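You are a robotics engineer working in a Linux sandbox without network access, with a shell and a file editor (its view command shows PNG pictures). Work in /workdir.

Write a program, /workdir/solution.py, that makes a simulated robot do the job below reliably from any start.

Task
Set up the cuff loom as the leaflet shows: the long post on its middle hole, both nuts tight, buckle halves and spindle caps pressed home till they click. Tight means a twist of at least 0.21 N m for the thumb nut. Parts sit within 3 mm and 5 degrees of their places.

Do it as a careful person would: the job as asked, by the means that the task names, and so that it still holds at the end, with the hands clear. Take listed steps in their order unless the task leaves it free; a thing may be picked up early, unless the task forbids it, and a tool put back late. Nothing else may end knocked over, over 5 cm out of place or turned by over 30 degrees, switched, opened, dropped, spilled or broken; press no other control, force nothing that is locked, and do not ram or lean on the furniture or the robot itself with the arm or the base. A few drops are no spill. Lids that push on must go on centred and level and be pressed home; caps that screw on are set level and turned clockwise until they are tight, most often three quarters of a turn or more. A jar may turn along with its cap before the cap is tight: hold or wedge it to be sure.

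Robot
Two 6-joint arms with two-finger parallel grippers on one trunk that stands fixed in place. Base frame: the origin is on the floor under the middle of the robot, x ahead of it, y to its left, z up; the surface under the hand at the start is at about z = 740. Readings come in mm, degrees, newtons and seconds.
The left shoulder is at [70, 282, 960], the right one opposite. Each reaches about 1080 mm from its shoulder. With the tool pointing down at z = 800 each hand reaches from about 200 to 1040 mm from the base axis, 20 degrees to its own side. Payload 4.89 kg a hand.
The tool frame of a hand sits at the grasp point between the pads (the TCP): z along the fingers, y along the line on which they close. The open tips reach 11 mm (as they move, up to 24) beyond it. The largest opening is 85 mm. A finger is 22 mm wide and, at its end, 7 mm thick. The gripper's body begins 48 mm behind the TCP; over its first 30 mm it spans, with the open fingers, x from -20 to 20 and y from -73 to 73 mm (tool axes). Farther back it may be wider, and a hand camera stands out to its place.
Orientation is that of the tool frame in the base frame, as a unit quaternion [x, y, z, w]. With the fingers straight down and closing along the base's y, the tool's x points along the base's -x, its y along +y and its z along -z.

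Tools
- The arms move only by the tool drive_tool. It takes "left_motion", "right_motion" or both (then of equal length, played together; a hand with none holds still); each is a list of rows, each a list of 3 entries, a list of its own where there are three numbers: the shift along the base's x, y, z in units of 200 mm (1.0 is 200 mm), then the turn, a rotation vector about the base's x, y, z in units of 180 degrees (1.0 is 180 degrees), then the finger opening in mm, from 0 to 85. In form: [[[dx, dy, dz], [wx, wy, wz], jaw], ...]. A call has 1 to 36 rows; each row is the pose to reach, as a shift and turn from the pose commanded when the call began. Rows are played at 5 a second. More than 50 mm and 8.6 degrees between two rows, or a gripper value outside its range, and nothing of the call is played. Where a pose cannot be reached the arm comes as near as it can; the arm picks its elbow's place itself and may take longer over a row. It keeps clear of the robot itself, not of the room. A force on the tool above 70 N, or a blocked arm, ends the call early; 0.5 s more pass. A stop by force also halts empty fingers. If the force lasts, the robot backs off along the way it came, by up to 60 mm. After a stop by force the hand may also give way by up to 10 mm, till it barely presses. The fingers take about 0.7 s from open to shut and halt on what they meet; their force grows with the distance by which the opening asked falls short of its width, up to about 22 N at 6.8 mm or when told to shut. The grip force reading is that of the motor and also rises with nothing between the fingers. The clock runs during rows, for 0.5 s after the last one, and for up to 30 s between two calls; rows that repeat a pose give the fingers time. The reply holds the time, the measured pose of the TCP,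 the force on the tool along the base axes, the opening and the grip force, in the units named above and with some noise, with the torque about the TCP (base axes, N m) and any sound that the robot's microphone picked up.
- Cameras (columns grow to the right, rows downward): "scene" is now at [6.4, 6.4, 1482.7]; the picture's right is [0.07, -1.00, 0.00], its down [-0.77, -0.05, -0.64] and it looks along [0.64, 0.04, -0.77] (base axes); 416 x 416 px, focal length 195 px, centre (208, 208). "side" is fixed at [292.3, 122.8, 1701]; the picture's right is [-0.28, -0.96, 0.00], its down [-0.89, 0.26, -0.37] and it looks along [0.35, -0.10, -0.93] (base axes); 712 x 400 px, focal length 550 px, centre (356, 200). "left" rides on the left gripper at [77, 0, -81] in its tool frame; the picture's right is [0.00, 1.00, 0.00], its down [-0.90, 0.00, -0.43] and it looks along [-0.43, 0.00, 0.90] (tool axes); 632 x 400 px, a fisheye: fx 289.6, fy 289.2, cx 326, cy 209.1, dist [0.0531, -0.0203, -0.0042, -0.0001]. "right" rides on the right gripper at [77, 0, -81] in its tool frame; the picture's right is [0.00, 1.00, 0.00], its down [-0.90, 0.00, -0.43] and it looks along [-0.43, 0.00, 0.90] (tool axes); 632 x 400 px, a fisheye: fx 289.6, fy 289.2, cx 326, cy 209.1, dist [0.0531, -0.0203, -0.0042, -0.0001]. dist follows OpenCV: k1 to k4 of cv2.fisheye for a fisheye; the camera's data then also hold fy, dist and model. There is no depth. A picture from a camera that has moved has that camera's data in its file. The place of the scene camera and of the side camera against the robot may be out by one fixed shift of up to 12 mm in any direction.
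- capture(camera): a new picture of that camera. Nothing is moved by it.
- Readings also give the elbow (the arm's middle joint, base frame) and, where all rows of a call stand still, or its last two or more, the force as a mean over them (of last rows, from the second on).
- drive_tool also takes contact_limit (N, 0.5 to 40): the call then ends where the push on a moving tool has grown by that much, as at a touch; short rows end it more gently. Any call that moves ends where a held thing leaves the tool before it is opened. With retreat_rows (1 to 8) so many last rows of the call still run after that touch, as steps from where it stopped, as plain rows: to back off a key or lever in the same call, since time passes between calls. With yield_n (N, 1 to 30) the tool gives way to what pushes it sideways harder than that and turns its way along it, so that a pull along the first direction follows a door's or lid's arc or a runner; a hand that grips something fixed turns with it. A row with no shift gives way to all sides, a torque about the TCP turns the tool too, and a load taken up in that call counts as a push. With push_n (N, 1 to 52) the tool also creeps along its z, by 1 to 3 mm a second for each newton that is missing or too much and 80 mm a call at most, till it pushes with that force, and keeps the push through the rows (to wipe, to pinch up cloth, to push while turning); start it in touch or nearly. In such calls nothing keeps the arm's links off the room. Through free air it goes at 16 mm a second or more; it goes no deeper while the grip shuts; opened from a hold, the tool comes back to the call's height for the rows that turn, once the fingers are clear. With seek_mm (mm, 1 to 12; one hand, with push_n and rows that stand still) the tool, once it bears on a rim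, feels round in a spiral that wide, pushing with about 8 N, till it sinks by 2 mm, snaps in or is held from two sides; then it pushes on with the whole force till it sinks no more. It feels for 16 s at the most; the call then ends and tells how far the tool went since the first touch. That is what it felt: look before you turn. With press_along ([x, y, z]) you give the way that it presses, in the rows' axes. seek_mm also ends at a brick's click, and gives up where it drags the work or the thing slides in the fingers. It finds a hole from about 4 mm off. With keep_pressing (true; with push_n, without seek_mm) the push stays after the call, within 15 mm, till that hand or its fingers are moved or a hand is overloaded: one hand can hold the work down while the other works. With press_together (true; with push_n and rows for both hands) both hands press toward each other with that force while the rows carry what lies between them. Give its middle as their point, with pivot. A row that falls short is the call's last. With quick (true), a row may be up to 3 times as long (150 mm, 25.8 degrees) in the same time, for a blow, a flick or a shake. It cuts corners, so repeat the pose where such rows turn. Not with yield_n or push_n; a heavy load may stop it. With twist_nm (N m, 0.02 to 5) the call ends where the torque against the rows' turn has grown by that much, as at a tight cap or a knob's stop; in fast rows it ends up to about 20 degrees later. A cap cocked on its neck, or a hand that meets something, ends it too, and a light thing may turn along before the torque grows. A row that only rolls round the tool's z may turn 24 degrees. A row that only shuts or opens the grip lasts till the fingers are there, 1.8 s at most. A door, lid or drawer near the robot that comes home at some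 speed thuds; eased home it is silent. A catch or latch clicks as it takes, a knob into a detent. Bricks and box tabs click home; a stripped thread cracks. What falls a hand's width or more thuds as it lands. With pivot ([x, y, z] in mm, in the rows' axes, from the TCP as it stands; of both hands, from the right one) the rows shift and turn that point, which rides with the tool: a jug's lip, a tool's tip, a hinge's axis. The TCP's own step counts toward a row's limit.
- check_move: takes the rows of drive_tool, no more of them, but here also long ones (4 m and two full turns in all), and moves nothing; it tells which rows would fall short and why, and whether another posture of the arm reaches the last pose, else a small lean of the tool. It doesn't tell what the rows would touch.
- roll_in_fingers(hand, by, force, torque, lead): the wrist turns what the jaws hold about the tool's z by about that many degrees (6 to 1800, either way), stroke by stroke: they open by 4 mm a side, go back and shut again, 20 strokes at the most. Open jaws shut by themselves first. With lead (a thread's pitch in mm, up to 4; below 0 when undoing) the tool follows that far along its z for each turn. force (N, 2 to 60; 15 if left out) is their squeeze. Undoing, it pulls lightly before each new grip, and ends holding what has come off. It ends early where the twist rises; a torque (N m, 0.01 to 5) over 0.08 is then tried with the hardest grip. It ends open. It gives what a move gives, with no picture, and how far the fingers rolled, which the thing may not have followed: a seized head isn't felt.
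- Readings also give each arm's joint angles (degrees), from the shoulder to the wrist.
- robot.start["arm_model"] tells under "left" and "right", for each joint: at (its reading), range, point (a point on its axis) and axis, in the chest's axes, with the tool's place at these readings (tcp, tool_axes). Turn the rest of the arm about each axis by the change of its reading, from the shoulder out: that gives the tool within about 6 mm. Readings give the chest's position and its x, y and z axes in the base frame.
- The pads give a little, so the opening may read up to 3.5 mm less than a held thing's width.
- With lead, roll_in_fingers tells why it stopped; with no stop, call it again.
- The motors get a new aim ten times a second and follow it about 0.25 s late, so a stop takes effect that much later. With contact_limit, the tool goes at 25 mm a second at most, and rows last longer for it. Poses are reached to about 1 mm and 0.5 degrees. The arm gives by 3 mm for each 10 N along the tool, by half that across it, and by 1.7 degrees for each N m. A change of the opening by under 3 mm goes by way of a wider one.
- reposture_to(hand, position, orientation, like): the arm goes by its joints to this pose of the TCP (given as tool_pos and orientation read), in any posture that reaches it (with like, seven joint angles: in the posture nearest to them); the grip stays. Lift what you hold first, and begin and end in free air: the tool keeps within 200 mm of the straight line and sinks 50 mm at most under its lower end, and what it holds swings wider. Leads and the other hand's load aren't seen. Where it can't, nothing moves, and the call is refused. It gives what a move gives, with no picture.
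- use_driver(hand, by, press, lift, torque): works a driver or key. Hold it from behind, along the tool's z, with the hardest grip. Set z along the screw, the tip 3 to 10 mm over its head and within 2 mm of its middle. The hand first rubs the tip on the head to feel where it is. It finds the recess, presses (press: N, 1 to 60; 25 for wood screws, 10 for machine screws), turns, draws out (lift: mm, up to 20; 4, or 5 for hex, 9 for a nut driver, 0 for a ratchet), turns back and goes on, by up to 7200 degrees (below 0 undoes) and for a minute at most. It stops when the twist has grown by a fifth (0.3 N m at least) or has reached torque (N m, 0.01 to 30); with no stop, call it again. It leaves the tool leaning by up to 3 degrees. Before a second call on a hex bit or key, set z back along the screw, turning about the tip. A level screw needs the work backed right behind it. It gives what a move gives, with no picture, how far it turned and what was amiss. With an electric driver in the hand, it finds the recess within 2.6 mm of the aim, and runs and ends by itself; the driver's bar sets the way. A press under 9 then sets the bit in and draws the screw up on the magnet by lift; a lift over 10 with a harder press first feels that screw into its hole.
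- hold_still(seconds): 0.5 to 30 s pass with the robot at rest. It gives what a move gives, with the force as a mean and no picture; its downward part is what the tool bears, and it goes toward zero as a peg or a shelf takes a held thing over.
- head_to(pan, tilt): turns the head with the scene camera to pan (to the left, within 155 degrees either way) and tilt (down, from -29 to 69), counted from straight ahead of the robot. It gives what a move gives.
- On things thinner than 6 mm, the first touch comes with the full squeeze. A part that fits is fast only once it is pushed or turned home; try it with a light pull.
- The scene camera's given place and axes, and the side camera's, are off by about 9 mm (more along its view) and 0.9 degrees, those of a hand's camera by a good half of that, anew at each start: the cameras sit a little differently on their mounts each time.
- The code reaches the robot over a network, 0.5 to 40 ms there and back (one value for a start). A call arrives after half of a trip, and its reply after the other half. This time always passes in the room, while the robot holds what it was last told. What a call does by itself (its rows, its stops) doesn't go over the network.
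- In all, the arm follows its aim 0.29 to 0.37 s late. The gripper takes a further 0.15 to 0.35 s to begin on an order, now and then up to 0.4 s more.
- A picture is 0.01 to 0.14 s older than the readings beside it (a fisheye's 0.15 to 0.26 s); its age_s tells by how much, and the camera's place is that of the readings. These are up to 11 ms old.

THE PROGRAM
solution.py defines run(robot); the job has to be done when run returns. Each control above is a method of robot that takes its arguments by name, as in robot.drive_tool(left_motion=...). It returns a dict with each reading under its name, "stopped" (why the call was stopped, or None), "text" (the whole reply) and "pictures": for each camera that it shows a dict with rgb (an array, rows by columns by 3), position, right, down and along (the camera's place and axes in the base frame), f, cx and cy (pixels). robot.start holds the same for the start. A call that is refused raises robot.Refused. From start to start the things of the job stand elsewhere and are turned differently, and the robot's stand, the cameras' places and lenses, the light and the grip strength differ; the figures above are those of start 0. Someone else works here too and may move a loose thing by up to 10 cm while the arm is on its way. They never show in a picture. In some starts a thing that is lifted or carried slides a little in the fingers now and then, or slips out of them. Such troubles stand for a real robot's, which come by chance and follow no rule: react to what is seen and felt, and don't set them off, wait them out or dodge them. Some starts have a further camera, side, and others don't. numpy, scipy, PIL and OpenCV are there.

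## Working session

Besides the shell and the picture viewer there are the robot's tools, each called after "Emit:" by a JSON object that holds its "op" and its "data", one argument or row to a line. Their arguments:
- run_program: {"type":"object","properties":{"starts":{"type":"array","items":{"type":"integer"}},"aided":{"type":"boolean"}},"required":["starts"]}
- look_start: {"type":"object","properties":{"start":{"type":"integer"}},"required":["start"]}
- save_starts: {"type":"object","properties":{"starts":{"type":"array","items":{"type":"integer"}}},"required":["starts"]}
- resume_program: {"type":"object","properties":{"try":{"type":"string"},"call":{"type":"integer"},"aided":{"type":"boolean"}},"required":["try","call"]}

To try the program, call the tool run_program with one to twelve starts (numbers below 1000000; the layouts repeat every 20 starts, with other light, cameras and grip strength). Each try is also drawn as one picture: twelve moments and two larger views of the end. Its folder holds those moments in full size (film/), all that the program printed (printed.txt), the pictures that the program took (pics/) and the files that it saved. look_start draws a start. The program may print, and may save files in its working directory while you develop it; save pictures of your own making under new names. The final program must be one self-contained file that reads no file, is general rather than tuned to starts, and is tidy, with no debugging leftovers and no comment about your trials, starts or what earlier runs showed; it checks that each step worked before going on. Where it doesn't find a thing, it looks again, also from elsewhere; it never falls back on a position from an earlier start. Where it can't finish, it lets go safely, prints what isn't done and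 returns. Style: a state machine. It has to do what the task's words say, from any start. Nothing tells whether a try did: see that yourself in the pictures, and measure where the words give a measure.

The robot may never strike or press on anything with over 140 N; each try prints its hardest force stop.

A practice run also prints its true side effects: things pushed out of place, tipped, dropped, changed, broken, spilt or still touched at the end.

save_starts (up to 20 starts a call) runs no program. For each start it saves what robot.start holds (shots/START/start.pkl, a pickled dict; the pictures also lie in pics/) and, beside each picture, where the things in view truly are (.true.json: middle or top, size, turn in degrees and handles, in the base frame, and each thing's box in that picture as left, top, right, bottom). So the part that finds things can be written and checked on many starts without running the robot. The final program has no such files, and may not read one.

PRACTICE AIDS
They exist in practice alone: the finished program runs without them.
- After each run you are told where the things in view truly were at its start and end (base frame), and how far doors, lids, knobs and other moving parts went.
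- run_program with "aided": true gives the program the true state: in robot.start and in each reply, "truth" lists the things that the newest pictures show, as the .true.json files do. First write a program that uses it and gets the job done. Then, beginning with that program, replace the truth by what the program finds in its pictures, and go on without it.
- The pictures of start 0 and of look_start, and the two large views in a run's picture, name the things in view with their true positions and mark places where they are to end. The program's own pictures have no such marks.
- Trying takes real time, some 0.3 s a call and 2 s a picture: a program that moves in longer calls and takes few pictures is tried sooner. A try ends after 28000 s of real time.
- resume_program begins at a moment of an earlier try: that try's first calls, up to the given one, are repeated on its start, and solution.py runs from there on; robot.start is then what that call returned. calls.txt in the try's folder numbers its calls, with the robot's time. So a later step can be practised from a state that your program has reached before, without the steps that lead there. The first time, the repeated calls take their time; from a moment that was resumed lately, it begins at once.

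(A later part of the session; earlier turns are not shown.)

```bash
cd /workdir && cat src/d_view.py src/d_view2.py
```

```text
# ----------------------------------------------------------------------------- pictures

MOUNT = Pose(turn([0, -25.42, 0]) @ turn([0, 0, 90]), (77.0, 0.0, -81.0))
MOUNT_SPREAD = (4, 4, 6, 0.6, 0.6, 0.6)

# Lowest hue, highest hue and least saturation of each coloured material.
TINTS = {"red": (-25, 7, 0.33), "orange": (7, 27, 0.42), "wood": (22, 43, 0.25),
         "brass": (36, 66, 0.42), "green": (85, 140, 0.18), "blue": (200, 240, 0.40)}
# The share of that saturation which is left at each brightness.
GLARE = np.interp(np.arange(256), (150, 215, 250), (1, 0.8, 0.33))


def disc(radius):
    return cv2.getStructuringElement(cv2.MORPH_ELLIPSE, (2 * radius + 1,) * 2)


def morphed(mask, operation, radius):
    return cv2.morphologyEx(mask.astype(np.uint8), operation, disc(radius)) > 0


class View:
    """One picture of a hand camera. `mount` is that camera's place on the tool, an Unknown."""

    def __init__(self, picture, tool, opening, mount):
        self.rgb = np.asarray(picture["rgb"])
        self.tool, self.mount = tool, mount
        self.focal = np.array([picture["f"], picture.get("fy", picture["f"])], float)
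        self.centre = np.array([picture["cx"], picture["cy"]], float)
        self.dist = np.array(picture["dist"], float)
        self.gripper = (gripper_shape(opening), tool)
        self.colour = self.balanced()
        self.known_masks = {}

    def balanced(self):
        """The picture scaled so that the grey of the table has no tint and a value of 160."""
        image = self.rgb.astype(np.float32)
        pixels = image[::4, ::4].reshape(-1, 3)
        light = pixels.mean(1)
        grey = pixels[(light > 70) & (light < 235) & (np.ptp(pixels, axis=1) < 0.25 * light)]
        if len(grey) < 100:
            return image
        tint = np.median(grey / grey.mean(1, keepdims=True), axis=0)
        return image * (160.0 / np.median(grey.mean(1)) / tint).astype(np.float32)

    @property
    def camera(self):
        return self.tool @ self.mount.pose

    def bend(self, angle):
        square, k = angle * angle, self.dist
        return 1 + square * (k[0] + square * (k[1] + square * (k[2] + square * k[3])))

    def pixels(self, local):
        """Pixels of points given in the camera's frame."""
        across = np.maximum(np.hypot(local[..., 0], local[..., 1]), 1e-9)
        angle = np.minimum(np.arctan2(across, local[..., 2]), 1.5)
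        scale = angle * self.bend(angle) / across
        return local[..., :2] * scale[..., None] * self.focal + self.centre

    def project(self, points):
        return self.pixels(self.camera.inv()(points))

    def rays(self, pixels):
        """Directions in the base frame along which pixels look."""
        flat = (np.asarray(pixels, float) - self.centre) / self.focal
        across = np.maximum(np.linalg.norm(flat, axis=-1), 1e-9)
        angle = across
        for _ in range(5):
            angle = across / self.bend(angle)
        local = np.concatenate([flat * (np.sin(angle) / across)[..., None],
                                np.cos(angle)[..., None]], -1)
        return local @ self.camera.R.T

    def on_level(self, pixels, z):
        rays, origin = self.rays(pixels), self.camera.p
        return origin + rays * ((z - origin[2]) / np.minimum(rays[..., 2], -1e-3))[..., None]

    def inside(self, pixels, margin=3):
        rows, columns = self.rgb.shape[:2]
        return ((pixels[..., 0] > margin) & (pixels[..., 0] < columns - 1 - margin)
                & (pixels[..., 1] > margin) & (pixels[..., 1] < rows - 1 - margin)
                & (np.linalg.norm((pixels - self.centre) / self.focal, axis=-1) < 1.04))

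    def sample(self, image, pixels, interpolation=cv2.INTER_LINEAR):
        pixels = pixels.astype(np.float32)
        return cv2.remap(image, pixels[..., 0], pixels[..., 1], interpolation)

    def cast(self, shape, pose, rays):
        return shape.cast(pose.inv()(self.camera.p), rays @ pose.R)

    def first_met(self, bodies, rays):
        """How far each ray goes till it meets one of the bodies, and the material there."""
        depth, material = np.full(len(rays), np.inf), np.full(len(rays), -1)
        for body in bodies:
            its_depth, its_material = self.cast(*body, rays)
            depth, material = np.minimum(depth, its_depth), np.where(its_depth < depth, its_material, material)
        return depth, material

    @cached_property
    def clear(self):
        """The pixels that the hand doesn't hide."""
        rows, columns = self.rgb.shape[:2]
        grid = np.stack(np.meshgrid(np.arange(1.5, columns, 4), np.arange(1.5, rows, 4)), -1)
        open_ = self.cast(*self.gripper, self.rays(grid).reshape(-1, 3))[1] < 0
        clear = (self.inside(grid) & open_.reshape(grid.shape[:2])).astype(np.float32)
        return cv2.resize(clear, (columns, rows)) > 0.8

    def masks(self, name):
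        """The pixels of a material, of the bare "table" or of "rough" places, by one or more measures."""
        if name not in self.known_masks:
            self.known_masks[name] = np.array(self.coloured(name)) & self.clear
        return self.known_masks[name]

    def coloured(self, name):
        hue, saturation, value = cv2.split(cv2.cvtColor(self.colour, cv2.COLOR_RGB2HSV))
        if name in ("table", "rough"):
            rough = cv2.morphologyEx(cv2.blur(value, (2, 2)), cv2.MORPH_GRADIENT, np.ones((3, 3))) >= 16
            return [rough if name == "rough" else ~rough & (saturation < 0.12) & (value > 85) & (value < 205)]
        if name == "black":  # How dark it looks depends on shade and glare.
            small = np.where(self.clear, value.clip(125, 500), 160)[::4, ::4] / 2
            around = 2.0 * cv2.resize(cv2.medianBlur(small.astype(np.uint8), 41), value.shape[::-1])
            bluish = cv2.blur(self.colour[..., 2] - self.colour[..., 0], (3, 3)).clip(None, 12)
            light = (value - 2 * bluish) / around
            return [(light < most) & (saturation < 0.4) for most in (0.22, 0.3, 0.4, 0.52, 0.66)]
        low, high, least = TINTS[name]
        found = ((hue - low) % 360 < high - low) & (saturation > least * GLARE[self.rgb.max(2)]) & (value > 35)
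        if name == "brass":  # It mirrors what is round it, and the lamps.
            found |= (hue > 26) & (hue < high) & (saturation > 0.3) & morphed(found, cv2.MORPH_DILATE, 5)
            found |= (self.rgb.min(2) > 215) & morphed(found, cv2.MORPH_CLOSE, 12)
        return [found]

    def draw(self, image, corner, shape, pose, solids, shades):
        """Paints solids of a shape, the farthest first, into a window of the picture."""
        corners = np.round((self.project(pose(shape.corners)) - corner) * 8).astype(np.int32)
        depth = np.linalg.norm(pose(shape.middles) - self.camera.p, axis=1)
        for i in sorted(solids, key=lambda i: -depth[i]):
            outline = cv2.convexHull(corners[shape.starts[i]:shape.starts[i + 1]])
            cv2.fillConvexPoly(image, outline, shades[i], shift=3)

    def overlap(self, kind, pose, others=()):
        """How well a part at a pose covers its colour's patch.

        Gives the pixels in both, the pixels in either, and the pixel shift that would centre it.
        """
        shape, material, eye = kind.shape, MATERIALS.index(kind.material), self.camera.p
        middle, outline = pose(shape.middle), self.project(pose(shape.corners))
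        margin = int(2 + 8 * self.focal[0] / distance(middle, eye))
        low = np.maximum(outline.min(0).astype(int) - margin, 0)
        high = np.minimum(outline.max(0).astype(int) + margin, self.rgb.shape[1::-1])
        if (high - low < 3).any():
            return 0, 0, np.zeros(2)
        image, window = np.zeros((high - low)[::-1], np.uint8), np.s_[low[1]:high[1], low[0]:high[0]]
        shades = [1 if solid[2] == material else 2 for solid in shape.solids]
        self.draw(image, low, shape, pose, range(len(shades)), shades)
        whole = (image == 1).sum()
        for other, place in others:
            solids = other.in_the_way(*place.inv()([eye, middle]), material)
            if solids:
                self.draw(image, low, other, place, solids, [2] * len(other.solids))
        clear = self.clear[window] & (image != 2)
        model = (image == 1) & clear
        if model.sum() <= 0.3 * whole:
            return 0, 0, np.zeros(2)
        around = cv2.dilate(model.astype(np.uint8), np.ones((2 * margin + 1,) * 2)) > 0
        patch = max((mask[window] & clear & around for mask in self.masks(kind.material)),
                    key=lambda patch: (model & patch).sum() / (model | patch).sum())
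        shift = np.argwhere(patch).mean(0) - np.argwhere(model).mean(0) if patch.any() else np.zeros(2)
        return int((model & patch).sum()), int((model | patch).sum()), shift[::-1]
# ----------------------------------------------------------------------------- edge fitting

class Edges:
    """The edges of a shape that a view should show, and where the picture has them."""

    def __init__(self, view, shape, pose, reach, others=()):
        self.view = view
        pixels = view.project(pose(shape.points))
        eye = pose.inv()(view.camera.p)
        depth = np.linalg.norm(shape.points - eye, axis=1)
        rays = (shape.points - eye) / depth[:, None]
        shown = np.einsum("nfk,nk->nf", shape.faces, rays) < 0
        outline = shown[:, 0] != shown[:, 1]
        crease = shown.all(1) & ~shape.smooth & (shape.material == METAL)
        index = np.flatnonzero(np.where(shape.is_hole, shown[:, 0], outline | crease) & view.inside(pixels))
        index = index[shape.cast(eye, rays[index])[0] > depth[index] - 0.25]

        along = view.project(pose(shape.points[index] + 0.1 * shape.tangents[index])) - pixels[index]
        normal = unit(along)[:, ::-1] * (1, -1)
        outward = view.project(pose(shape.points[index] + 0.1 * shape.faces[index].sum(1)))
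        normal *= np.where(((outward - pixels[index]) * normal).sum(1) < 0, -1, 1)[:, None]
        keep, materials = np.linalg.norm(along, axis=1) > 0.03, []
        for step, beyond in ((-1.5, 0), (2.0, 30)):
            beside = view.rays(pixels[index] + step * normal)
            own_depth, own = view.cast(shape, pose, beside)
            other_depth, other = view.first_met(others, beside)
            materials.append(np.where(other_depth < own_depth, other, own))
            keep &= other_depth > depth[index] - 3
            keep &= view.cast(*view.gripper, beside)[0] > depth[index] + beyond
        (inner, outer), own = materials, shape.material[index]
        plain = shape.is_hole[index] | ((own == METAL) & ((outer == METAL) | (outer < 0)))
        keep &= plain | ((inner == own) & (outer != own))

        self.points, self.normal = shape.rounded(index[keep], rays[index[keep]]), normal[keep]
        self.search(view.project(pose(self.points)), (MIX[own] - MIX[outer])[keep], plain[keep], reach)

    def search(self, pixels, mix, plain, reach):
        """Looks across each edge for the steepest change of the right kind."""
        self.found, self.weight = pixels, np.zeros(len(pixels))
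        if not len(pixels):
            return
        steps = np.arange(-np.ceil(reach) - 1.5, np.ceil(reach) + 1.6, 0.5)
        line = pixels[:, None] + steps[None, :, None] * self.normal[:, None]
        beside = 0.8 * self.normal[:, None, ::-1] * (1, -1)
        profile = sum(self.view.sample(self.view.colour, line + k * beside, cv2.INTER_CUBIC)
                      for k in (-1, 0, 1)) / 3
        change = (profile[:, :-4] + profile[:, 1:-3] - profile[:, 3:-1] - profile[:, 4:]) / 2
        steep = np.where(plain[:, None], np.linalg.norm(change, axis=2) / 1.7,
                         np.einsum("nsc,nc->ns", change, mix))
        steps = steps[2:-2]
        peak = (steep[:, 1:-1] >= steep[:, :-2]) & (steep[:, 1:-1] > steep[:, 2:])
        merit = peak * np.maximum(steep[:, 1:-1], 0) * np.exp(-(steps[1:-1] / reach) ** 2)
        best, rows = merit.argmax(1) + 1, np.arange(len(pixels))
        before, top, after = (steep[rows, best + k] for k in (-1, 0, 1))
        offset = steps[best] + 0.25 * (before - after) / np.minimum(before - 2 * top + after, -1e-6)
        good = (merit.max(1) > 0) & (top > 4)
        self.found = pixels + np.where(good, offset, 0)[:, None] * self.normal
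        self.weight = np.where(good, np.minimum(top / 20, 1), 0)

    def misses(self, pose, mount):
        """Pixels by which the edges of the shape at this pose miss those found."""
        local = ((self.view.tool @ mount).inv() @ pose)(self.points)
        return ((self.view.pixels(local) - self.found) * self.normal).sum(1)


def solve(sightings, unknowns, reach):
    """Moves the unknowns (things' poses, cameras' mounts) so that edges meet those found.

    `sightings` pairs Edges with the Unknown of their thing. Gives the share of edges that meet.
    """
    columns = [(unknown, i) for unknown in unknowns for i in unknown.free]
    weight = np.concatenate([edges.weight for edges, _ in sightings])
    if (weight > 0).sum() < 8:
        return 0.0
    miss, slopes = [], []
    for edges, thing in sightings:
        mount = edges.view.mount
        miss.append(edges.misses(thing.pose, mount.pose))
        slopes.append(np.zeros((len(edges.weight), len(columns))))
        for k, (unknown, i) in enumerate(columns):
            if unknown in (thing, mount):
                poses = [u.moved(0.01 * np.eye(6)[i]) if u is unknown else u.pose for u in (thing, mount)]
                slopes[-1][:, k] = (edges.misses(*poses) - miss[-1]) * 100
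    miss, slopes = np.concatenate(miss), np.vstack(slopes)
    prior = np.array([2.0 / unknown.spread[i] ** 2 for unknown, i in columns])
    values, step = np.array([unknown.values[i] for unknown, i in columns]), np.zeros(len(columns))
    for soft in np.array([1, 0.7, 0.5, 0.35, 0.25, 0.25]) * reach:
        weighted = slopes.T * weight / (1 + ((miss + slopes @ step) / soft) ** 2)
        step = -np.linalg.solve(weighted @ slopes + np.diag(prior), weighted @ miss + prior * values)
    for (unknown, i), amount in zip(columns, step):
        unknown.move(amount * np.eye(6)[i])
    return float(np.mean((np.abs(miss + slopes @ step) < 1.0) & (weight > 0)))


def fit(views, shape, pose, spread, reaches=(4, 2, 2), frame=None, others=()):
    """Moves a shape till its edges lie on the pictures'. Gives the pose and the share that do."""
    thing, share = Unknown(pose, spread, frame), 0.0
    for reach in reaches:
        share = solve([(Edges(view, shape, thing.pose, reach, others), thing) for view in views],
                      [thing], reach)
    return thing.pose, share
```

```bash
cd /workdir && cat src/d_view3.py src/d_view4.py; cat dev_tail.py; cat build.py ed.py
```

```text
# ----------------------------------------------------------------------------- finding things

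TABLE = 740.0
AREA = np.array([[200.0, -620.0], [1060.0, 620.0]])
ON_TABLE, ANYHOW = (10, 10, 0, 0, 0, 10), (5, 5, 5, 6, 6, 6)
LIGHT_AND_TINT = np.float32([[1 / 3, -2], [1 / 3, 0], [1 / 3, 2]])
RESTS = ((0, 0, 0), (0, 180, 0), (0, 35, 0), (0, -35, 0), (0, 80, 0), (0, -140, 0), (90, 0, 0), (-90, 0, 0))


def near(bodies, point, reach):
    return [(shape, pose) for shape, pose in bodies
            if distance(pose(shape.middle), point) < reach + shape.radius]


def showing(views, point, reach=600.0):
    """The views that have a point in their frame, not too far off, the nearest first."""
    views = sorted(views, key=lambda view: distance(point, view.camera.p))
    return [view for view in views if view.inside(view.project(point)) and distance(point, view.camera.p) < reach]


def likeness(views, kind, pose, others=()):
    """The share of overlap between a part and its colour's patches, over all views."""
    both, either = np.array([view.overlap(kind, pose, others)[:2] for view in views]).T
    if not either.any():
        return 0.0
    return float(np.average(both / np.maximum(either, 1), weights=np.sqrt(either)))


def patches(views, kind, others):
    """Where unknown things of a part's colour and about its size may lie, as (spot, view)."""
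    found = []
    for view, mask in ((view, mask) for view in views for mask in view.masks(kind.material)):
        mask = cv2.morphologyEx(mask.astype(np.uint8), cv2.MORPH_CLOSE, np.ones((3, 3)))
        _, _, stats, middles = cv2.connectedComponentsWithStats(mask)
        spots = view.on_level(middles, TABLE + 10)
        depth = np.linalg.norm(spots - view.camera.p, axis=1)
        width = np.sqrt(stats[:, 4]) * depth / view.focal[0]
        keep = ((stats[:, 4] > 25) & (width > 0.35 * kind.size) & (width < 1.9 * kind.size)
                & (spots[:, :2] > AREA[0]).all(1) & (spots[:, :2] < AREA[1]).all(1)
                & (view.first_met(others, view.rays(middles))[1] != MATERIALS.index(kind.material)))
        found += [(-depth[i], spots[i], view) for i in np.flatnonzero(keep)]
    return [(spot, view) for _, spot, view in best_first(found)]


def centred(views, kind, pose, others=(), level=True):
    """Shifts a part onto its colour's patches, on its level or freely."""
    for _ in range(2):
        middle = pose(kind.shape.middle)
        stiffness, pull = np.diag([1e-3, 1e-3, 1e6 if level else 0.02]), np.zeros(3)
        for view in views:
            ray = view.rays(view.project(middle) + view.overlap(kind, pose, others)[2])
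            across = np.eye(3) - np.outer(ray, ray)
            stiffness, pull = stiffness + across, pull + across @ (view.camera.p - middle)
        pose = pose.shifted(np.linalg.solve(stiffness, pull))
    return pose


def settle(views, kind, pose, others=(), spread=ON_TABLE, reaches=(4, 2, 2), frame=None):
    """Fits a part that lies about at a pose. Gives its merit (0 to 1) and its pose."""
    frame, others = frame or Pose(p=pose(kind.shape.middle)), near(others, pose.p, 150)
    pose, share = fit(views, kind.shape, pose, spread, reaches, frame, others)
    if kind.material == "metal":
        return share, pose
    if kind is NUT:  # Only its hub tells which way up it is.
        rim = np.concatenate([[0], *(Edges(view, HUB, pose, 1, others).weight for view in views)])
        share += 0.6 * max(0.0, rim.mean() - 0.2)
    return 0.7 * likeness(views, kind, pose, others) + 0.3 * share, pose


def guesses(views, kind, point, rests, others, level):
    """The ways in which a part may lie with its middle near a point, as (likeness, pose)."""
    found = []
    for rest in rests:
        for yaw in range(0, 360, 360 if kind.is_round and rest[1] % 180 == rest[0] else 15):
            attitude = turn(yaw * UP) @ turn(rest)
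            pose = centred(views, kind, Pose(attitude, point - attitude @ kind.shape.middle), others, level)
            found.append((likeness(views, kind, pose, others), pose))
    return best_first(found)


def standing(views, kinds, others=(), calibrated=True, rests=RESTS[:1]):
    """Where the views may show parts of one colour upright on the table, as (merit, thing).

    Once the cameras are calibrated, all views that have the place in frame must agree on its pose.
    """
    found = []
    for spot, view in patches(views, kinds[0], others):
        claims = [merit for merit, thing in found if distance(thing.middle, spot) < thing.kind.size]
        if max(claims, default=0) > 0.8 or len(claims) > 8 * len(kinds):
            continue
        around, seeing = near(others, spot, 150), showing(views, spot)[:6] or [view]
        for kind in kinds:
            point = view.on_level(view.project(spot), TABLE + kind.shape.middle[2])
            for alike, pose in guesses([view], kind, point, rests, around, level=True)[:3]:
                if alike < 0.45:
                    break
                merit, pose = settle([view], kind, pose, around)
                if not calibrated:
                    merit = (merit + np.mean([likeness([other], kind, centred([other], kind, pose)) or 0.5
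                                              for other in seeing])) / 2
                elif merit > 0.45 and len(seeing) > 1:
                    merit, pose = settle(seeing, kind, centred(seeing, kind, pose, around), around)
                found.append((merit, Thing(kind, kind.plainest(pose))))
    return ranked(found)


def in_space(views, kind, spot, view, others):
    """The point on a view's ray to a spot at which most views show a part's colour, if they do."""
    ray = unit(spot - view.camera.p)
    far = min(view.first_met(others, ray[None])[0][0], (TABLE - view.camera.p[2]) / ray[2])
    points = view.camera.p + (far - np.arange(8, 90, 3))[:, None] * ray
    shares = []
    for other in views:
        blur = kind.size / 6 * other.focal[0] / distance(spot, other.camera.p)
        colour, clear = (other.sample(cv2.GaussianBlur(mask.astype(np.float32), (0, 0), blur),
                                      other.project(points[None]))[0]
                         for mask in (other.masks(kind.material).mean(0), other.clear))
        shares.append(colour + 0.4 * (1 - clear))
    score = np.mean(shares, axis=0) - (points[:, 2] - TABLE) / 1000
    return points[score.argmax()] if score.max() > 0.35 else None


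def climb(views, kind, pose, others):
    """Turns a part step by step so that it covers its colour's patches better."""
    alike = likeness(views, kind, pose, others)
    for angle in (16, 16, 8, 8, 4, 4):
        for axis in np.vstack([np.eye(3), -np.eye(3)]):
            trial = centred(views, kind, pose.turned(angle * axis, pose(kind.shape.middle)), others, level=False)
            alike, pose = best_first([(alike, pose), (likeness(views, kind, trial, others), trial)])[0]
    return pose


def resting(views, kind, pose, others, relief):
    """A part slid along the line of sight of its best view till it rests on something."""
    view = max(views, key=lambda view: likeness([view], kind, centred([view], kind, pose, others), others))
    for _ in range(2):
        pose = centred([view], kind, pose, others)
        ray = pose(kind.shape.middle) - view.camera.p
        pose = pose.shifted(-ray / ray[2] * relief.gaps(pose(kind.shape.points))[0])
    return pose


def tumbled(views, kind, others, doubt):
    """Where the views may show a part in any attitude and on top of anything, as (merit, thing)."""
    places, found, relief = [], [], Relief(others)
    for spot, view in patches(views, kind, others):
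        seeing = showing(views, spot)[:3]
        point = in_space(seeing, kind, spot, view, others) if len(seeing) > 1 else None
        if point is not None and all(distance(point, other) > 0.6 * kind.size for _, other, _ in places):
            alike, pose = guesses(seeing, kind, point, RESTS[:1], near(others, point, 100), level=False)[0]
            places.append((alike - doubt(Thing(kind, pose)), point, seeing))
    for _, point, seeing in best_first(places)[:3]:
        around, starts = near(others, point, 100), []
        for alike, pose in guesses(seeing, kind, point, RESTS, around, level=False):
            pose = kind.plainest(pose)
            if alike > 0.4 and all(distance(pose.R, other.R) > 0.6 for other in starts):
                starts.append(pose)
        for start in ([climb(seeing, kind, pose, around) for pose in starts[:6]] + starts * kind.is_round
                      + [resting(seeing, kind, pose, around, relief) for pose in starts[:12]]):
            merit, pose = settle(seeing, kind, start, around, ANYHOW, (5, 3, 2, 2))
            found.append((merit - 0.03, Thing(kind, kind.plainest(pose))))
    return found


def ranked(found):
    """The best of each group of candidates that claim the same place, best first."""
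    best = []
    for merit, thing in best_first(found):
        if all(distance(thing.middle, other.middle) > 0.4 * (thing.kind.size + other.kind.size)
               for _, other in best):
            best.append((merit, thing))
    return best


def edge_map(views, low, high, z, step, faint=20.0):
    """The directions of the edges that the views show on a level, as doubled-angle vectors."""
    x, y = np.meshgrid(*(np.arange(low[k], high[k], step / 2) for k in (0, 1)))
    grid = np.stack([x, y, np.full_like(x, z)], -1)
    total, count = np.zeros(x.shape, np.complex64), np.zeros(x.shape, np.float32)
    for view in views:
        pixels = view.project(grid)
        image = cv2.GaussianBlur(view.sample(view.colour, pixels), (0, 0), 0.8) @ LIGHT_AND_TINT
        slope = (cv2.Sobel(image, -1, 1, 0) + 1j * cv2.Sobel(image, -1, 0, 1)) / 8
        seen = cv2.erode(view.sample(view.clear.astype(np.float32), pixels), np.ones((5, 5)))
        seen *= (350 / np.linalg.norm(grid - view.camera.p, axis=2)) ** 3
        total += seen * (slope ** 2).sum(2) / ((np.abs(slope) ** 2).sum(2) + faint)
        count += seen
    total /= count + 0.2
    return cv2.GaussianBlur(np.dstack([total.real, total.imag]), (0, 0), 2.0)[::2, ::2].copy()


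def match_outline(edges, low, step, points, tangents, yaws):
    """Slides an outline over an edge map. Gives its best place for each yaw, best first."""
    half, best = int(np.linalg.norm(points[:, :2], axis=1).max() / step) + 2, []
    edges = cv2.copyMakeBorder(edges, half, half, half, half, cv2.BORDER_CONSTANT)
    for yaw in yaws:
        frame = Pose.flat(0, 0, 0, yaw)
        cells = np.round(frame(points)[:, :2] / step).astype(int) + half
        along = frame(tangents)
        across = -(along[:, 0] + 1j * along[:, 1]) ** 2
        outline = np.zeros((2 * half + 1, 2 * half + 1, 2), np.float32)
        outline[cells[:, 1], cells[:, 0]] = np.c_[across.real, across.imag]
        _, score, _, cell = cv2.minMaxLoc(cv2.matchTemplate(edges, outline, cv2.TM_CCORR))
        best.append((score / np.linalg.norm(outline, axis=2).sum(),
                     Pose.flat(*(low + step * np.array(cell)), TABLE, yaw)))
    return best_first(best)


def bed_in(views, others, step=3.0):
    """The bed's pose and the share of its edges that the views bear out."""
    bed = BED.shape
    top = (np.abs(bed.points[:, 2] - BED_TOP) < 5) & (bed.faces[:, :, 2].max(1) > 0.9) & ~bed.is_hole
    top &= np.hypot(np.abs(bed.points[:, 0] + 10) - 175, bed.points[:, 1]) > 6
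    edges = edge_map(views, *AREA, TABLE + BED_TOP, step)
    pose = match_outline(edges, AREA[0], step, bed.points[top], bed.tangents[top], range(0, 360, 2))[0][1]
    fits = [fit(views, bed, pose @ Pose.flat(0, 0, 0, flip), ON_TABLE, (5, 3, 2), others=others)
            for flip in (0, 180)]
    return max(fits, key=lambda entry: entry[1])


def calibrate(views, things):
    """Finds how the cameras sit on the hands, from things that stood still for all the views."""
    unknowns = {thing: Unknown(thing.pose, (20, 20, 0, 0, 0, 0 if thing.kind.is_round else 20))
                for thing in things}
    pairs, sightings = [], []
    for thing in things:
        for view in showing(views, thing.middle, 520):
            merit, pose = settle([view], thing.kind, centred([view], thing.kind, thing.pose))
            if merit > 0.7:
                pairs.append((view, thing))
                sightings.append((Edges(view, thing.kind.shape, pose, 2), unknowns[thing]))
    everything = [*unknowns.values(), *{id(view.mount): view.mount for view in views}.values()]
    for reach in (12, 3, 2, 2) if pairs else ():
        if reach == 2:
            sightings = [(Edges(view, *thing.body, reach, [t.body for t in things if t is not thing]),
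                          unknowns[thing]) for view, thing in pairs]
        solve(sightings, everything, reach)
        for thing in things:
            thing.pose = unknowns[thing].pose
# ----------------------------------------------------------------------------- heights

CLEAR, BLOCKED = 840.0, 60.0


class Relief:
    """How high things stand over each spot of the table, once for each margin round them."""

    CELL, MARGINS, COSTS = 1.5, (0, 1, 3, 5, 8), (BLOCKED, 12, 5, 2, 0.7, 0)
    GRID = np.dstack(np.broadcast_arrays(*np.meshgrid(*(np.arange(*ends, 1.5) for ends in AREA.T)), TABLE))

    def __init__(self, bodies, ground=0.0):
        heights = (self.GRID[..., 2] + ground).astype(np.float32)
        solids = [pose(solid[3]) for shape, pose in bodies for solid in shape.solids]
        for corners in sorted(solids, key=lambda corners: corners[:, 2].max()):
            cv2.fillConvexPoly(heights, cv2.convexHull(self.cells(corners)), float(corners[:, 2].max()))
        self.heights = np.dstack([cv2.dilate(heights, disc(margin)) for margin in self.MARGINS])

    def cells(self, points):
        cells = np.round((points[..., :2] - AREA[0]) / self.CELL)
        return np.clip(cells, 0, np.subtract(self.GRID.shape[1::-1], 1)).astype(np.int32)

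    def under(self, points):
        cells = self.cells(points)
        return self.heights[cells[..., 1], cells[..., 0]]

    def gaps(self, points):
        """For each margin, by how much the points stay above everything."""
        return (points[..., 2:] - self.under(points)).min(-2)

    def cost(self, points):
        gaps = self.gaps(points)
        return self.COSTS[(gaps > 0.7).sum()] + max(0.0, -gaps[0])


# ----------------------------------------------------------------------------- a dropped spindle

class SpindleFinder:
    """Finds a spindle, which has no colour of its own, by its outline in views of one spot."""

    REACH, MARGIN = 120, 80
    # One side of the outline: point (along the axis, across the line of sight, toward the eye),
    # tangent and weight. Edges that run on beyond the ends count against it.
    SIDE = np.array([(x, 4, 0, 1, 0, 0, 1) for x in (-34, -28, -13, -5, 3, 11, 19, 27, 34)]
                    + [(x, 1.5, 0, 0, 1, 0, 1.5) for x in (-37.5, 37.5)]
                    + [(x, 4, 0, 1, 0, 0, -1) for x in (-44, 44)]
                    + [(-21.5 + 2 * np.sign(z), 9 * y, 9 * z, 0, -z, y, 1.5)
                       for y, z, _ in np.roll(circle(0, 0, 0, 1, 12), 2, 0)[:5].round(2)])
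    OUTLINE = np.vstack([SIDE, SIDE * (1, -1, 1, 1, -1, 1, 1)])

    def __init__(self, views, spot, others):
        self.views, self.spot, self.others = views, spot, others
        self.low, self.relief = spot[:2] - self.REACH - self.MARGIN, Relief(others)
        self.maps, self.random = [self.new_edges(view) for view in views], np.random.default_rng(0)

    def new_edges(self, view):
        """The edges of grey things in a view, as cast on the table, without those of known things."""
        size = 2 * (self.REACH + self.MARGIN)
        edges = edge_map([view], self.low, self.low + size, TABLE, 1.0, faint=3.0)[:size, :size].copy()
        for shape, pose in near(self.others, self.spot, size / 2):
            for point in view.on_level(view.project(pose(Edges(view, shape, pose, 1).points)), TABLE):
                cv2.circle(edges, np.round(point[:2] - self.low).astype(int).tolist(), 3, (0, 0), -1)
        grid = np.dstack(np.broadcast_arrays(*np.meshgrid(*(self.low[:, None] + np.arange(size))), TABLE))
        colour = view.sample(view.colour, view.project(grid))
        grey = (np.ptp(colour, axis=2) < 0.22 * colour.max(2)) & (colour.max(2) > 65)
        return edges @ (1, 1j) * cv2.dilate(grey.astype(np.uint8), np.ones((5, 5)))

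    def best(self, middles, axes):
        """The one of these spindles whose outline the views bear out best, as (evidence, middle, axis)."""
        evidence = np.zeros(len(middles))
        for view, edges in zip(self.views, self.maps):
            eye = view.camera.p
            side = unit(np.cross(axes, middles - eye))
            frames = np.stack([axes, side, np.cross(axes, side)], 1)
            rays, tangents = (middles - eye)[:, None] + self.OUTLINE[:, :3] @ frames, self.OUTLINE[:, 3:6] @ frames
            slopes = rays[..., :2] / rays[..., 2:]
            x, y = np.clip(eye[:2] + slopes * (TABLE - eye[2]) - self.low + 0.5, 0, len(edges) - 1).astype(int).T
            along = (tangents[..., :2] - slopes * tangents[..., 2:]) @ (1, -1j)
            met = -(edges[y, x].T * along ** 2 / (np.abs(along) ** 2 + 1e-3)).real.reshape(len(middles), 2, -1)
            evidence += (0.7 * met.min(1) + 0.3 * met.mean(1)) @ self.SIDE[:, 6] / self.SIDE[:, 6].clip(0).sum()
        i = evidence.argmax()
        return evidence[i] / len(self.views), middles[i], axes[i]

    def resting(self, cell, upright):
        """The best of many spindles that lie or stand at random on whatever is in a cell."""
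        count = 600 if upright else 1200
        axes = unit(self.random.normal(size=(count, 3)) * (1, 1, 0.2) + 1000 * upright * UP)
        middles = self.spot + np.c_[cell + self.random.uniform(-10, 10, (count, 2)), np.zeros(count)]
        underside = middles[:, None] + np.linspace(-36, 36, 6)[:, None] * axes[:, None]
        underside[..., 2] -= (1.5,) if upright else (4, 9, 4, 4, 4, 4)
        return self.best(middles - self.relief.gaps(underside)[:, :1] * UP, axes)

    def refined(self, middle, axis):
        """Tries ever smaller changes, and between them slides and reversals along the axis."""
        for size in (0.5, 0, 1, 0, 1, 0.5, 0, 0.5, 0.25, 0.25):
            shifts, slides, turns = self.random.normal(size=(3, 300, 3)) * np.sign(np.arange(300))[:, None]
            middles = middle + size * shifts * (1, 1, 4) + (4 * size or 20) * slides[:, :1] * axis
            axes = unit(axis + size * turns * (0.05, 0.05, 0.15)) * (1 if size else np.copysign(1, turns[:, :1] + 1e-9))
            evidence, middle, axis = self.best(middles, axes)
        return evidence, Thing(SPINDLE, Pose(aligned(axis), middle - SPINDLE.shape.middle[2] * axis))

    def candidates(self):
        """Spindles that rest on something, as (merit, thing)."""
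        cells, guessed, found = list(product(range(-self.REACH, self.REACH + 1, 20), repeat=2)), [], []
        for upright, count in ((False, 27), (True, 12)):
            starts = best_first(self.resting(cell, upright) for cell in cells)[:count]
            guessed += ranked(self.refined(*start[1:]) for start in starts)[:count // 3]
        for evidence, thing in guessed:
            share, thing.pose = settle(self.views, SPINDLE, thing.pose, self.others, (3, 3, 3, 4, 4, 4), (3, 2, 2))
            if self.relief.gaps(thing.pose(SPINDLE.shape.points))[0] > -6:
                found.append((1.2 * evidence + 0.6 * share, Thing(SPINDLE, SPINDLE.plainest(thing.pose))))
        return found


# ---- development harness (not part of the final program)
import pickle as _pk, time as _tm, traceback as _tb
np.set_printoptions(suppress=True, precision=2, linewidth=220)
_LOG = open('log.txt', 'w'); _REC = []; _NOW = {'t': 0, 'truth': None, 'n': 0, 'pic': 0}
_NAME = {'red buckle tongue': 'buckle tongue', 'red buckle socket': 'buckle socket', 'bobbin spindle': 'spindle'}
_STD = ('time_s', 'left_', 'right_', 'chest', 'head pan', 'left joints', 'right joints')
def _log(*a):
    _LOG.write(' '.join(str(x) for x in a) + '\n'); _LOG.flush()
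_print = print
def print(*a):
    _log('PRINT', *a)
    if not str(a[0]).endswith((': done', 'DROP')) and 'mm short' not in str(a[0]) and not str(a[0]).startswith('not done'): _print('t%.0f' % _NOW['t'], *a)
class _Proxy:
    def __init__(s, r):
        s._r = r; s.start = r.start; s.Refused = r.Refused
        _REC.append(('start', {}, {k: v for k, v in r.start.items()}))
    def __getattr__(s, name):
        f = getattr(s._r, name)
        def call(**kw):
            o = f(**kw); _NOW['n'] += 1
            _REC.append((name, kw, {k: v for k, v in o.items() if k != 'pictures' or name == 'capture'}))
            if o.get('truth') is not None and name == 'capture':
                t = o['truth']; _NOW['truth'] = t['things'] if isinstance(t, dict) else t
            if name == 'capture':
                _NOW['pic'] += 1; _log('   #%d capture pic %d' % (_NOW['n'], _NOW['pic'])); return o
            _NOW['t'] = o.get('time_s', _NOW['t'])
            h = kw.get('hand') or ('left' if 'left_motion' in kw else 'right' if 'right_motion' in kw else _W[0].arm.side)
            if h + '_tool_pos' in o:
                P = Pose(Rotation.from_quat(o[h + '_orientation']).as_matrix(), o[h + '_tool_pos'])
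                _NOW['P'] = P
                _log('   #%d %s%s t%.0f' % (_NOW['n'], h[0], '' if name == 'drive_tool' else ' ' + name, _NOW['t']), P.p, 'yaw %.1f tilt %.1f' % (P.yaw, 180 - P.tilt), 'F', np.round(o[h + '_force'], 1), 'Tz', o[h + '_ft_torque'][2], 'w', o[h + '_width'], 'j6', o[h + '_joint angles'][-1],
                     {k: v for k, v in kw.items() if 'motion' not in k} or '', *['| ' + l[:150] for l in o['text'].split('\n') if not l.startswith(_STD)])
            return o
        return call
_W = []
def _pose(P): return '%s yaw %.1f tilt %.1f' % (P.p, P.yaw, P.tilt)
def _truth(kind, mid):
    c = [t for t in _NOW['truth'] or [] if _NAME.get(t['name'], t['name']) == kind.name]
    if not c: return ''
    t = min(c, key=lambda t: np.linalg.norm(mid - t['centre']))
    return 'truth-est %s tilt %s' % (t['centre'] - mid, t['tilt'])
def _wrap_state(name):
    f = getattr(Worker, name)
    def g(self, *a):
        _log('STATE', name, self.job.name if self.job else '', 't%.0f' % _NOW['t']); r = f(self, *a)
        if name == 'survey':
            _log('     mounts', [a.mount.values for a in self.arms], 'bed', _pose(self.bench.bed.pose))
            for t in self.bench.loose: _log('     ', t.kind.name, _pose(t.pose))
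        return r
    g.__name__ = name; setattr(Worker, name, g)
for _n in 'survey choose locate search pick carry aim approach feel press withdraw fasten release check recover finish set_down'.split():
    if hasattr(Worker, _n): _wrap_state(_n)
_settle, _fit = settle, fit
import sys as _sys
def settle(views, kind, pose, *a, **k):
    m, p = _settle(views, kind, pose, *a, **k); who = _sys._getframe(1).f_code.co_name
    if who not in ('standing', 'tumbled', 'calibrate', 'find_block', '<listcomp>', '<genexpr>', 'measure_held') or (who == 'measure_held' and len(a) < 3):
        _log('     settle', who, kind.name, 'merit %.2f' % m, _pose(p), 'moved', p(kind.shape.middle) - pose(kind.shape.middle), _truth(kind, p(kind.shape.middle)))
    return m, p
def fit(views, shape, pose, *a, **k):
    p, s = _fit(views, shape, pose, *a, **k)
    if shape is BED.shape: _log('     bed share %.2f' % s, _pose(p), 'moved', p.p - pose.p)
    return p, s
def _show(r): return ['%s %.2f %s t%.0f;' % (t.kind.name, m, np.round(t.middle), t.pose.tilt) for m, t in r[:4]]
_standing = standing
def standing(*a, **k):
    r = _standing(*a, **k); _log('     standing', *_show(r)); return r
_cands = Bench.candidates
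def _c(self, *a, **k):
    r = _cands(self, *a, **k); _log('     candidates', *_show(r), _truth(a[1], r[0][1].middle) if r else ''); return r
Bench.candidates = _c
_mh = Worker.measure_held
def _m(self, view):
    b = self.in_hand; m = _mh(self, view); d = self.in_hand @ b.inv()
    _log('     held merit %.2f' % m, 'change', self.in_hand(self.job.kind.shape.middle) - b(self.job.kind.shape.middle), turn_vector(d.R), _truth(self.job.kind, self.part.middle)); return m
Worker.measure_held = _m
_tk = Planner.taking
def _t(self, job, part, arms):
    r = _tk(self, job, part, arms); _log('     taking cost %.1f' % r[0], r[1].side, _pose(r[2]), 'w', r[3].width, r[3].opening, 'pen %.1f' % r[3].penalty); return r
Planner.taking = _t
_rd = Arm.read
def _r(self, reply, path=()):
    _rd(self, reply, path)
    if path and _W:
        w = _W[0]
        _log('        land', self.pose.p - self.aim.p, *(['gap', w.gap()] if w.in_hand and w.job and w.job not in _DONE and self is w.arm and np.linalg.norm(w.gap()) < 70 else []))
Arm.read = _r
_DONE = []
if 'drop' in _MODE:
    import random as _rnd
    _dropped = set(); _carry, _finish, _check = Worker.carry, Worker.finish, Worker.check
    def carry(self):
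        if self.job.name in _dropped or (_ONLY and not any(n in self.job.name for n in _ONLY)): return _carry(self)
        _dropped.add(self.job.name); arm = self.arm
        rnd = _rnd.Random(int(_NOW['t'] * 100))
        tool = self.planner.placing(self.job, arm, self.hold, self.in_hand, self.part)[1]
        t = rnd.choice([0.0, rnd.random(), rnd.random(), rnd.uniform(0.7, 1)])
        p = arm.aim.p + t * (self.carrying(tool).p - arm.aim.p); way = unit((tool.p - arm.aim.p) * (1, 1, 0))
        goal = Pose(arm.aim.R @ turn([0, rnd.choice([0, 0, 10, 20, -15]), 0]), p - 10 * way)
        if np.isinf(arm.strain(goal)): goal = arm.aim
        arm.move(goal, step=30); arm.held_width = None
        arm.move(goal.shifted(way * rnd.choice([0, 40, 60])), jaw=self.hold.opening, step=20, rest=3)
        arm.pose = goal.shifted(20 * way)
        raise Fault('FORCED DROP')
    def finish(self):
        if self.job and not self.job.thing:
            print('GIVING UP', self.job.name); j = self.job
            self.jobs = [x for x in self.jobs if x is not j and x.base is not j]; self.faults = 0; self.part = None
            return self.choose
        return _finish(self)
    def check(self):
        if self.job.kind is NUT: self.part.pose = self.planner.home(self.job)
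        return _check(self)
    Worker.carry, Worker.finish, Worker.check = carry, finish, check
    Worker.fasten = lambda self: self.release
    MOST_FAULTS = 8
_run = run
def run(robot):
    t0 = _tm.time(); p = _Proxy(robot)
    try:
        _W.append(Worker(p))
        for a in _MODE:
            if a.startswith('jobs='): _W[0].jobs = [_W[0].jobs[int(i)] for i in a[5:].split(',')]
        _W[0].run()
    except Exception:
        _print(_tb.format_exc()); _log(_tb.format_exc())
    if _NOW['truth']: _log('END', [(t['name'], t['centre'], t['tilt']) for t in _NOW['truth']])
    _print('real %.0f s, sim %.0f s, calls %d, pics %d' % (_tm.time() - t0, _NOW['t'], _NOW['n'], _NOW['pic']))
    _pk.dump(_REC, open('rec.pkl', 'wb'))
import glob,sys
def text():
    fs=sorted(glob.glob('/workdir/src/*.py'))
    return '\n\n\n'.join(open(f).read().strip('\n') for f in fs)+'\n'
if __name__=='__main__':
    open('/workdir/core.py','w').write(text())
    if 's' in sys.argv[1:]: open('/workdir/solution.py','w').write(text())
    if 'd' in sys.argv[1:]: open('/workdir/solution.py','w').write(text()+'\n_MODE = %r; _ONLY = %r\n'%(sys.argv[2:],[a[5:] for a in sys.argv if a.startswith('only=')])+open('/workdir/dev_tail.py').read())
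def sub(p,old,new,end=None):
    p=p if '/' in p or p.endswith('.py') else f'/workdir/src/{p}.py'
    s=open(p).read()
    assert old in s,(p,old)
    if end is not None:
        i=s.index(old);j=s.index(end,i);s=s[:i]+new+s[j:]
    else: s=s.replace(old,new,1)
    open(p,'w').write(s)
```

```bash
cd /workdir; cp -r src src_023; cat t22.py epi.py t18.py rec.py; ls runs | tr '\n' ' '
```

```text
from t21 import *
def ep(spec):
    run,pic=spec.split('/')
    for e in episodes(run,None,False):
        if e['pics'][1]==int(pic): return e
if __name__=='__main__':
    e=ep(sys.argv[1]);b=e['bench'];vs=e['views'];kind=e['job'].kind;others=b.bodies()
    print(e['truth'][0]['centre'],b.bed.pose.p,b.bed.pose.yaw)
    for spot,view in patches(vs,kind,others):
        seeing=showing(vs,spot)[:3];pt=in_space(seeing,kind,spot,view,others);print('patch',spot,vs.index(view),pt)
        if pt is not None and distance(pt,e['truth'][0]['centre'])<50:
            g=guesses(seeing,kind,pt,RESTS,near(others,pt,100),False)
            print([('%.2f'%a,np.round(p(kind.shape.middle)),round(p.tilt),round(p.yaw)) for a,p in g[:5]])
    for m,t in tumbled(vs,kind,others): print('%.2f'%m,t.middle,t.pose.tilt,t.pose.yaw)
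"""Search episodes of recorded runs: bench state, views, truth."""
from t7 import *
import re,os
KINDS={k.name:k for k in (SHORT_POST,LONG_POST,TONGUE,SOCKET,NUT,SPINDLE,ORANGE,GREEN,CAP,BLOCK,BED)}
TN={'buckle tongue':'red buckle tongue','buckle socket':'red buckle socket','spindle':'bobbin spindle'}
def nums(s): return [float(x) for x in re.findall(r'-?\d+\.?\d*',s)]
def episodes(run,only=None,first_only=False):
    R=load(run);V,M=views(R,logged_mounts(run));L=open(glob.glob(f'runs/{run}*/log.txt')[0]).read().split('\n')
    w=Worker(FR(R));b=w.bench;pics=[];job=None;taken=None;n=0;state=None
    for i,l in enumerate(L):
        if l.startswith('STATE'):
            state=l.split()[1];pics=[];name=' '.join(l.split()[2:-1]);job=next((j for j in w.jobs if j.name==name),None)
            if state=='recover' or state=='set_down': n=0
        elif 'capture pic' in l: pics.append(int(l.split()[-1]))
        elif 'mounts' in l:
            x=nums(l.split('bed')[1]);b.bed=Thing(BED,Pose.flat(*x[:4]));b.loose=[]
            for m in L[i+1:i+14]:
                g=re.match(r'\s+([a-z ]+) \[(.*)',m)
                if g and g[1] in KINDS: b.loose.append(Thing(KINDS[g[1]],Pose.flat(*nums(g[2])[:4])))
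            sv=[V[k] for k in pics];sp=[t for t in b.loose if t.kind is SPINDLE]
            b.block=Thing(BLOCK,Pose.flat(*(sp[0].pose.p+sp[1].pose.p)[:2]/2,TABLE,heading(sp[0].pose.p-sp[1].pose.p)))
            b.find_clutter(sv);b.first=(sv,b.bodies())
        elif 'taking cost' in l and state=='pick':
            p=np.array(nums(l.split('[')[1])[:3]);c=[t for t in b.loose if t.kind is job.kind and distance(t.middle[:2],p[:2])<45]
            if c: b.loose.remove(c[0])
        elif 'bed share' in l:
            x=nums(l)
            if x[0]>0.55: b.move_bed(Pose.flat(*x[1:5]))
        elif l.startswith('PRINT') and l.endswith(': done'):
            job.thing=Thing(job.kind,w.planner.home(job));b.mounted.append(job.thing)
        elif l.strip().startswith('candidates'):
            n+=1
            if only and not any(o in job.name for o in only) or first_only and n>1: continue
            vs=[V[k] for k in pics];known=[t for t in b.loose+b.mounted if t.kind is job.kind]
            tr=[t for v in vs for t in v.truth or [] if t['name']==TN.get(job.kind.name,job.kind.name) and all(distance(t['centre'],k.middle)>9 for k in known)]
            tr=list({tuple(t['centre']):t for t in tr}.values())
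            yield dict(run=run,w=w,bench=b,job=job,views=vs,pics=pics,truth=tr,n=n,line=l)
RUNS=['019_start%d'%s for s in range(48,54)]
from epi import *
import sys
runs=[r for r in sys.argv[1].split(',')];only=sys.argv[2].split(',') if len(sys.argv)>2 and sys.argv[2] else None
for run in runs:
    for e in episodes(run,only,len(sys.argv)<4):
        t0=time.time();b=e['bench'];vs=e['views'];kind=e['job'].kind
        if kind is SPINDLE and not only: continue
        if len(vs)==3 and e["n"]>1 and not any(distance(t["centre"][:2],vs[1].tool.p[:2])<90 for t in e["truth"]): continue
        if e["n"]>6: continue
        spot=vs[1].tool.p*(1,1,0)+(-20,0,850) if len(vs)==3 else None
        r=b.candidates(vs,kind,spot,[e['w'].planner.home(e['job'])],True)
        def f(m,t):
            tr=min(e['truth'],key=lambda x:distance(x['centre'],t.middle)) if e['truth'] else None
            d=distance(tr['centre'],t.middle) if tr else 999
            return '%.2f '%m+('d%.0f t%.0f/%d'%(d,t.pose.tilt,tr['tilt']) if d<40 else str(np.round(t.middle)))
        print(run[-2:],e['pics'][1],kind.name,'%.0fs'%(time.time()-t0),' | '.join(f(*x) for x in r[:2] if x[0]>0.4),flush=True)
from core import *
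import pickle,glob
np.set_printoptions(suppress=True,precision=2,linewidth=220)
def load(run): return pickle.load(open(glob.glob(f'/workdir/runs/{run}*/rec.pkl')[0],'rb'))
def pose(o,h): return Pose(Rotation.from_quat(o[h+'_orientation']).as_matrix(),o[h+'_tool_pos'])
def views(R,mounts=None):
    mounts=mounts or {h:Unknown(MOUNT,MOUNT_SPREAD,MOUNT) for h in('left','right')}
    V={};last=R[0][2]
    for h in('left','right'): V[h]=View(last['pictures'][h],pose(last,h),last[h+'_width'],mounts[h])
    k=0
    for n,(name,kw,o) in enumerate(R):
        if name=='capture':
            h=kw['camera'];k+=1;V[k]=View(o['pictures'][h],pose(last,h),last[h+'_width'],mounts[h]);V[k].side=h
            t=o.get('truth');V[k].truth=t['things'] if isinstance(t,dict) else t
        elif 'left_tool_pos' in o: last=o
    return V,mounts
def logged_mounts(run):
    import re
    l=[l for l in open(glob.glob(f'/workdir/runs/{run}*/log.txt')[0]) if 'mounts' in l][-1]
    a=[np.array([float(x) for x in m.split(',')]) for m in re.findall(r'array\(\[(.*?)\]\)',l)]
    M={}
    for h,v in zip(('left','right'),a): M[h]=Unknown(MOUNT,MOUNT_SPREAD,MOUNT);M[h].move(v)
    return M
from viewshots import sheet
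def draw(v,bodies=(),crop=None,sc=1,reach=2,text=''):
    im=cv2.resize(v.rgb,None,fx=sc,fy=sc,interpolation=cv2.INTER_CUBIC) if sc!=1 else v.rgb.copy()
    for s,p in bodies:
        e=Edges(v,s,p,reach,[b for b in bodies if b[1] is not p])
        for q,w in zip(v.project(p(e.points)),e.weight): cv2.circle(im,tuple(int(round(x)) for x in (q+0.5)*sc-0.5),1 if sc>1 else 0,(0,255,0) if w>0 else (255,0,255),-1)
    if crop is not None:
        c=v.project(np.array(crop[0],float));r=crop[1];x0=int(np.clip(c[0]-r,0,632-2*r));y0=int(np.clip(c[1]-r,0,400-2*r))
        im=im[int(y0*sc):int((y0+2*r)*sc),int(x0*sc):int((x0+2*r)*sc)]
    im=np.ascontiguousarray(im[::-1,::-1]);cv2.putText(im,str(text),(4,16),0,0.55,(255,255,0),1)
    return im
002_start17 003_start0 004_start0 005_start0 006_start0 007_start0 008_start0 009_start0 010_start0 011_start0 012_start0 013_start0 014_start0 015_start0 016_start21 016_start22 016_start23 016_start26 016_start29 016_start37 017_start40 017_start41 017_start42 017_start43 018_start44 018_start45 018_start46 018_start47 019_start48 019_start49 019_start50 019_start51 019_start52 019_start53 020_start54 020_start55 020_start56 020_start57 020_start58 020_start59 021_start60 021_start61 021_start62 021_start63 021_start64 021_start65 021_start66 021_start67 022_start68 022_start69 022_start70 022_start71 022_start72 022_start73 022_start74 022_start75 022_start76 022_start77 023_start68 023_start69 023_start70 023_start72 023_start74 023_start75 023_start76 023_start78 023_start79 023_start80 
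```

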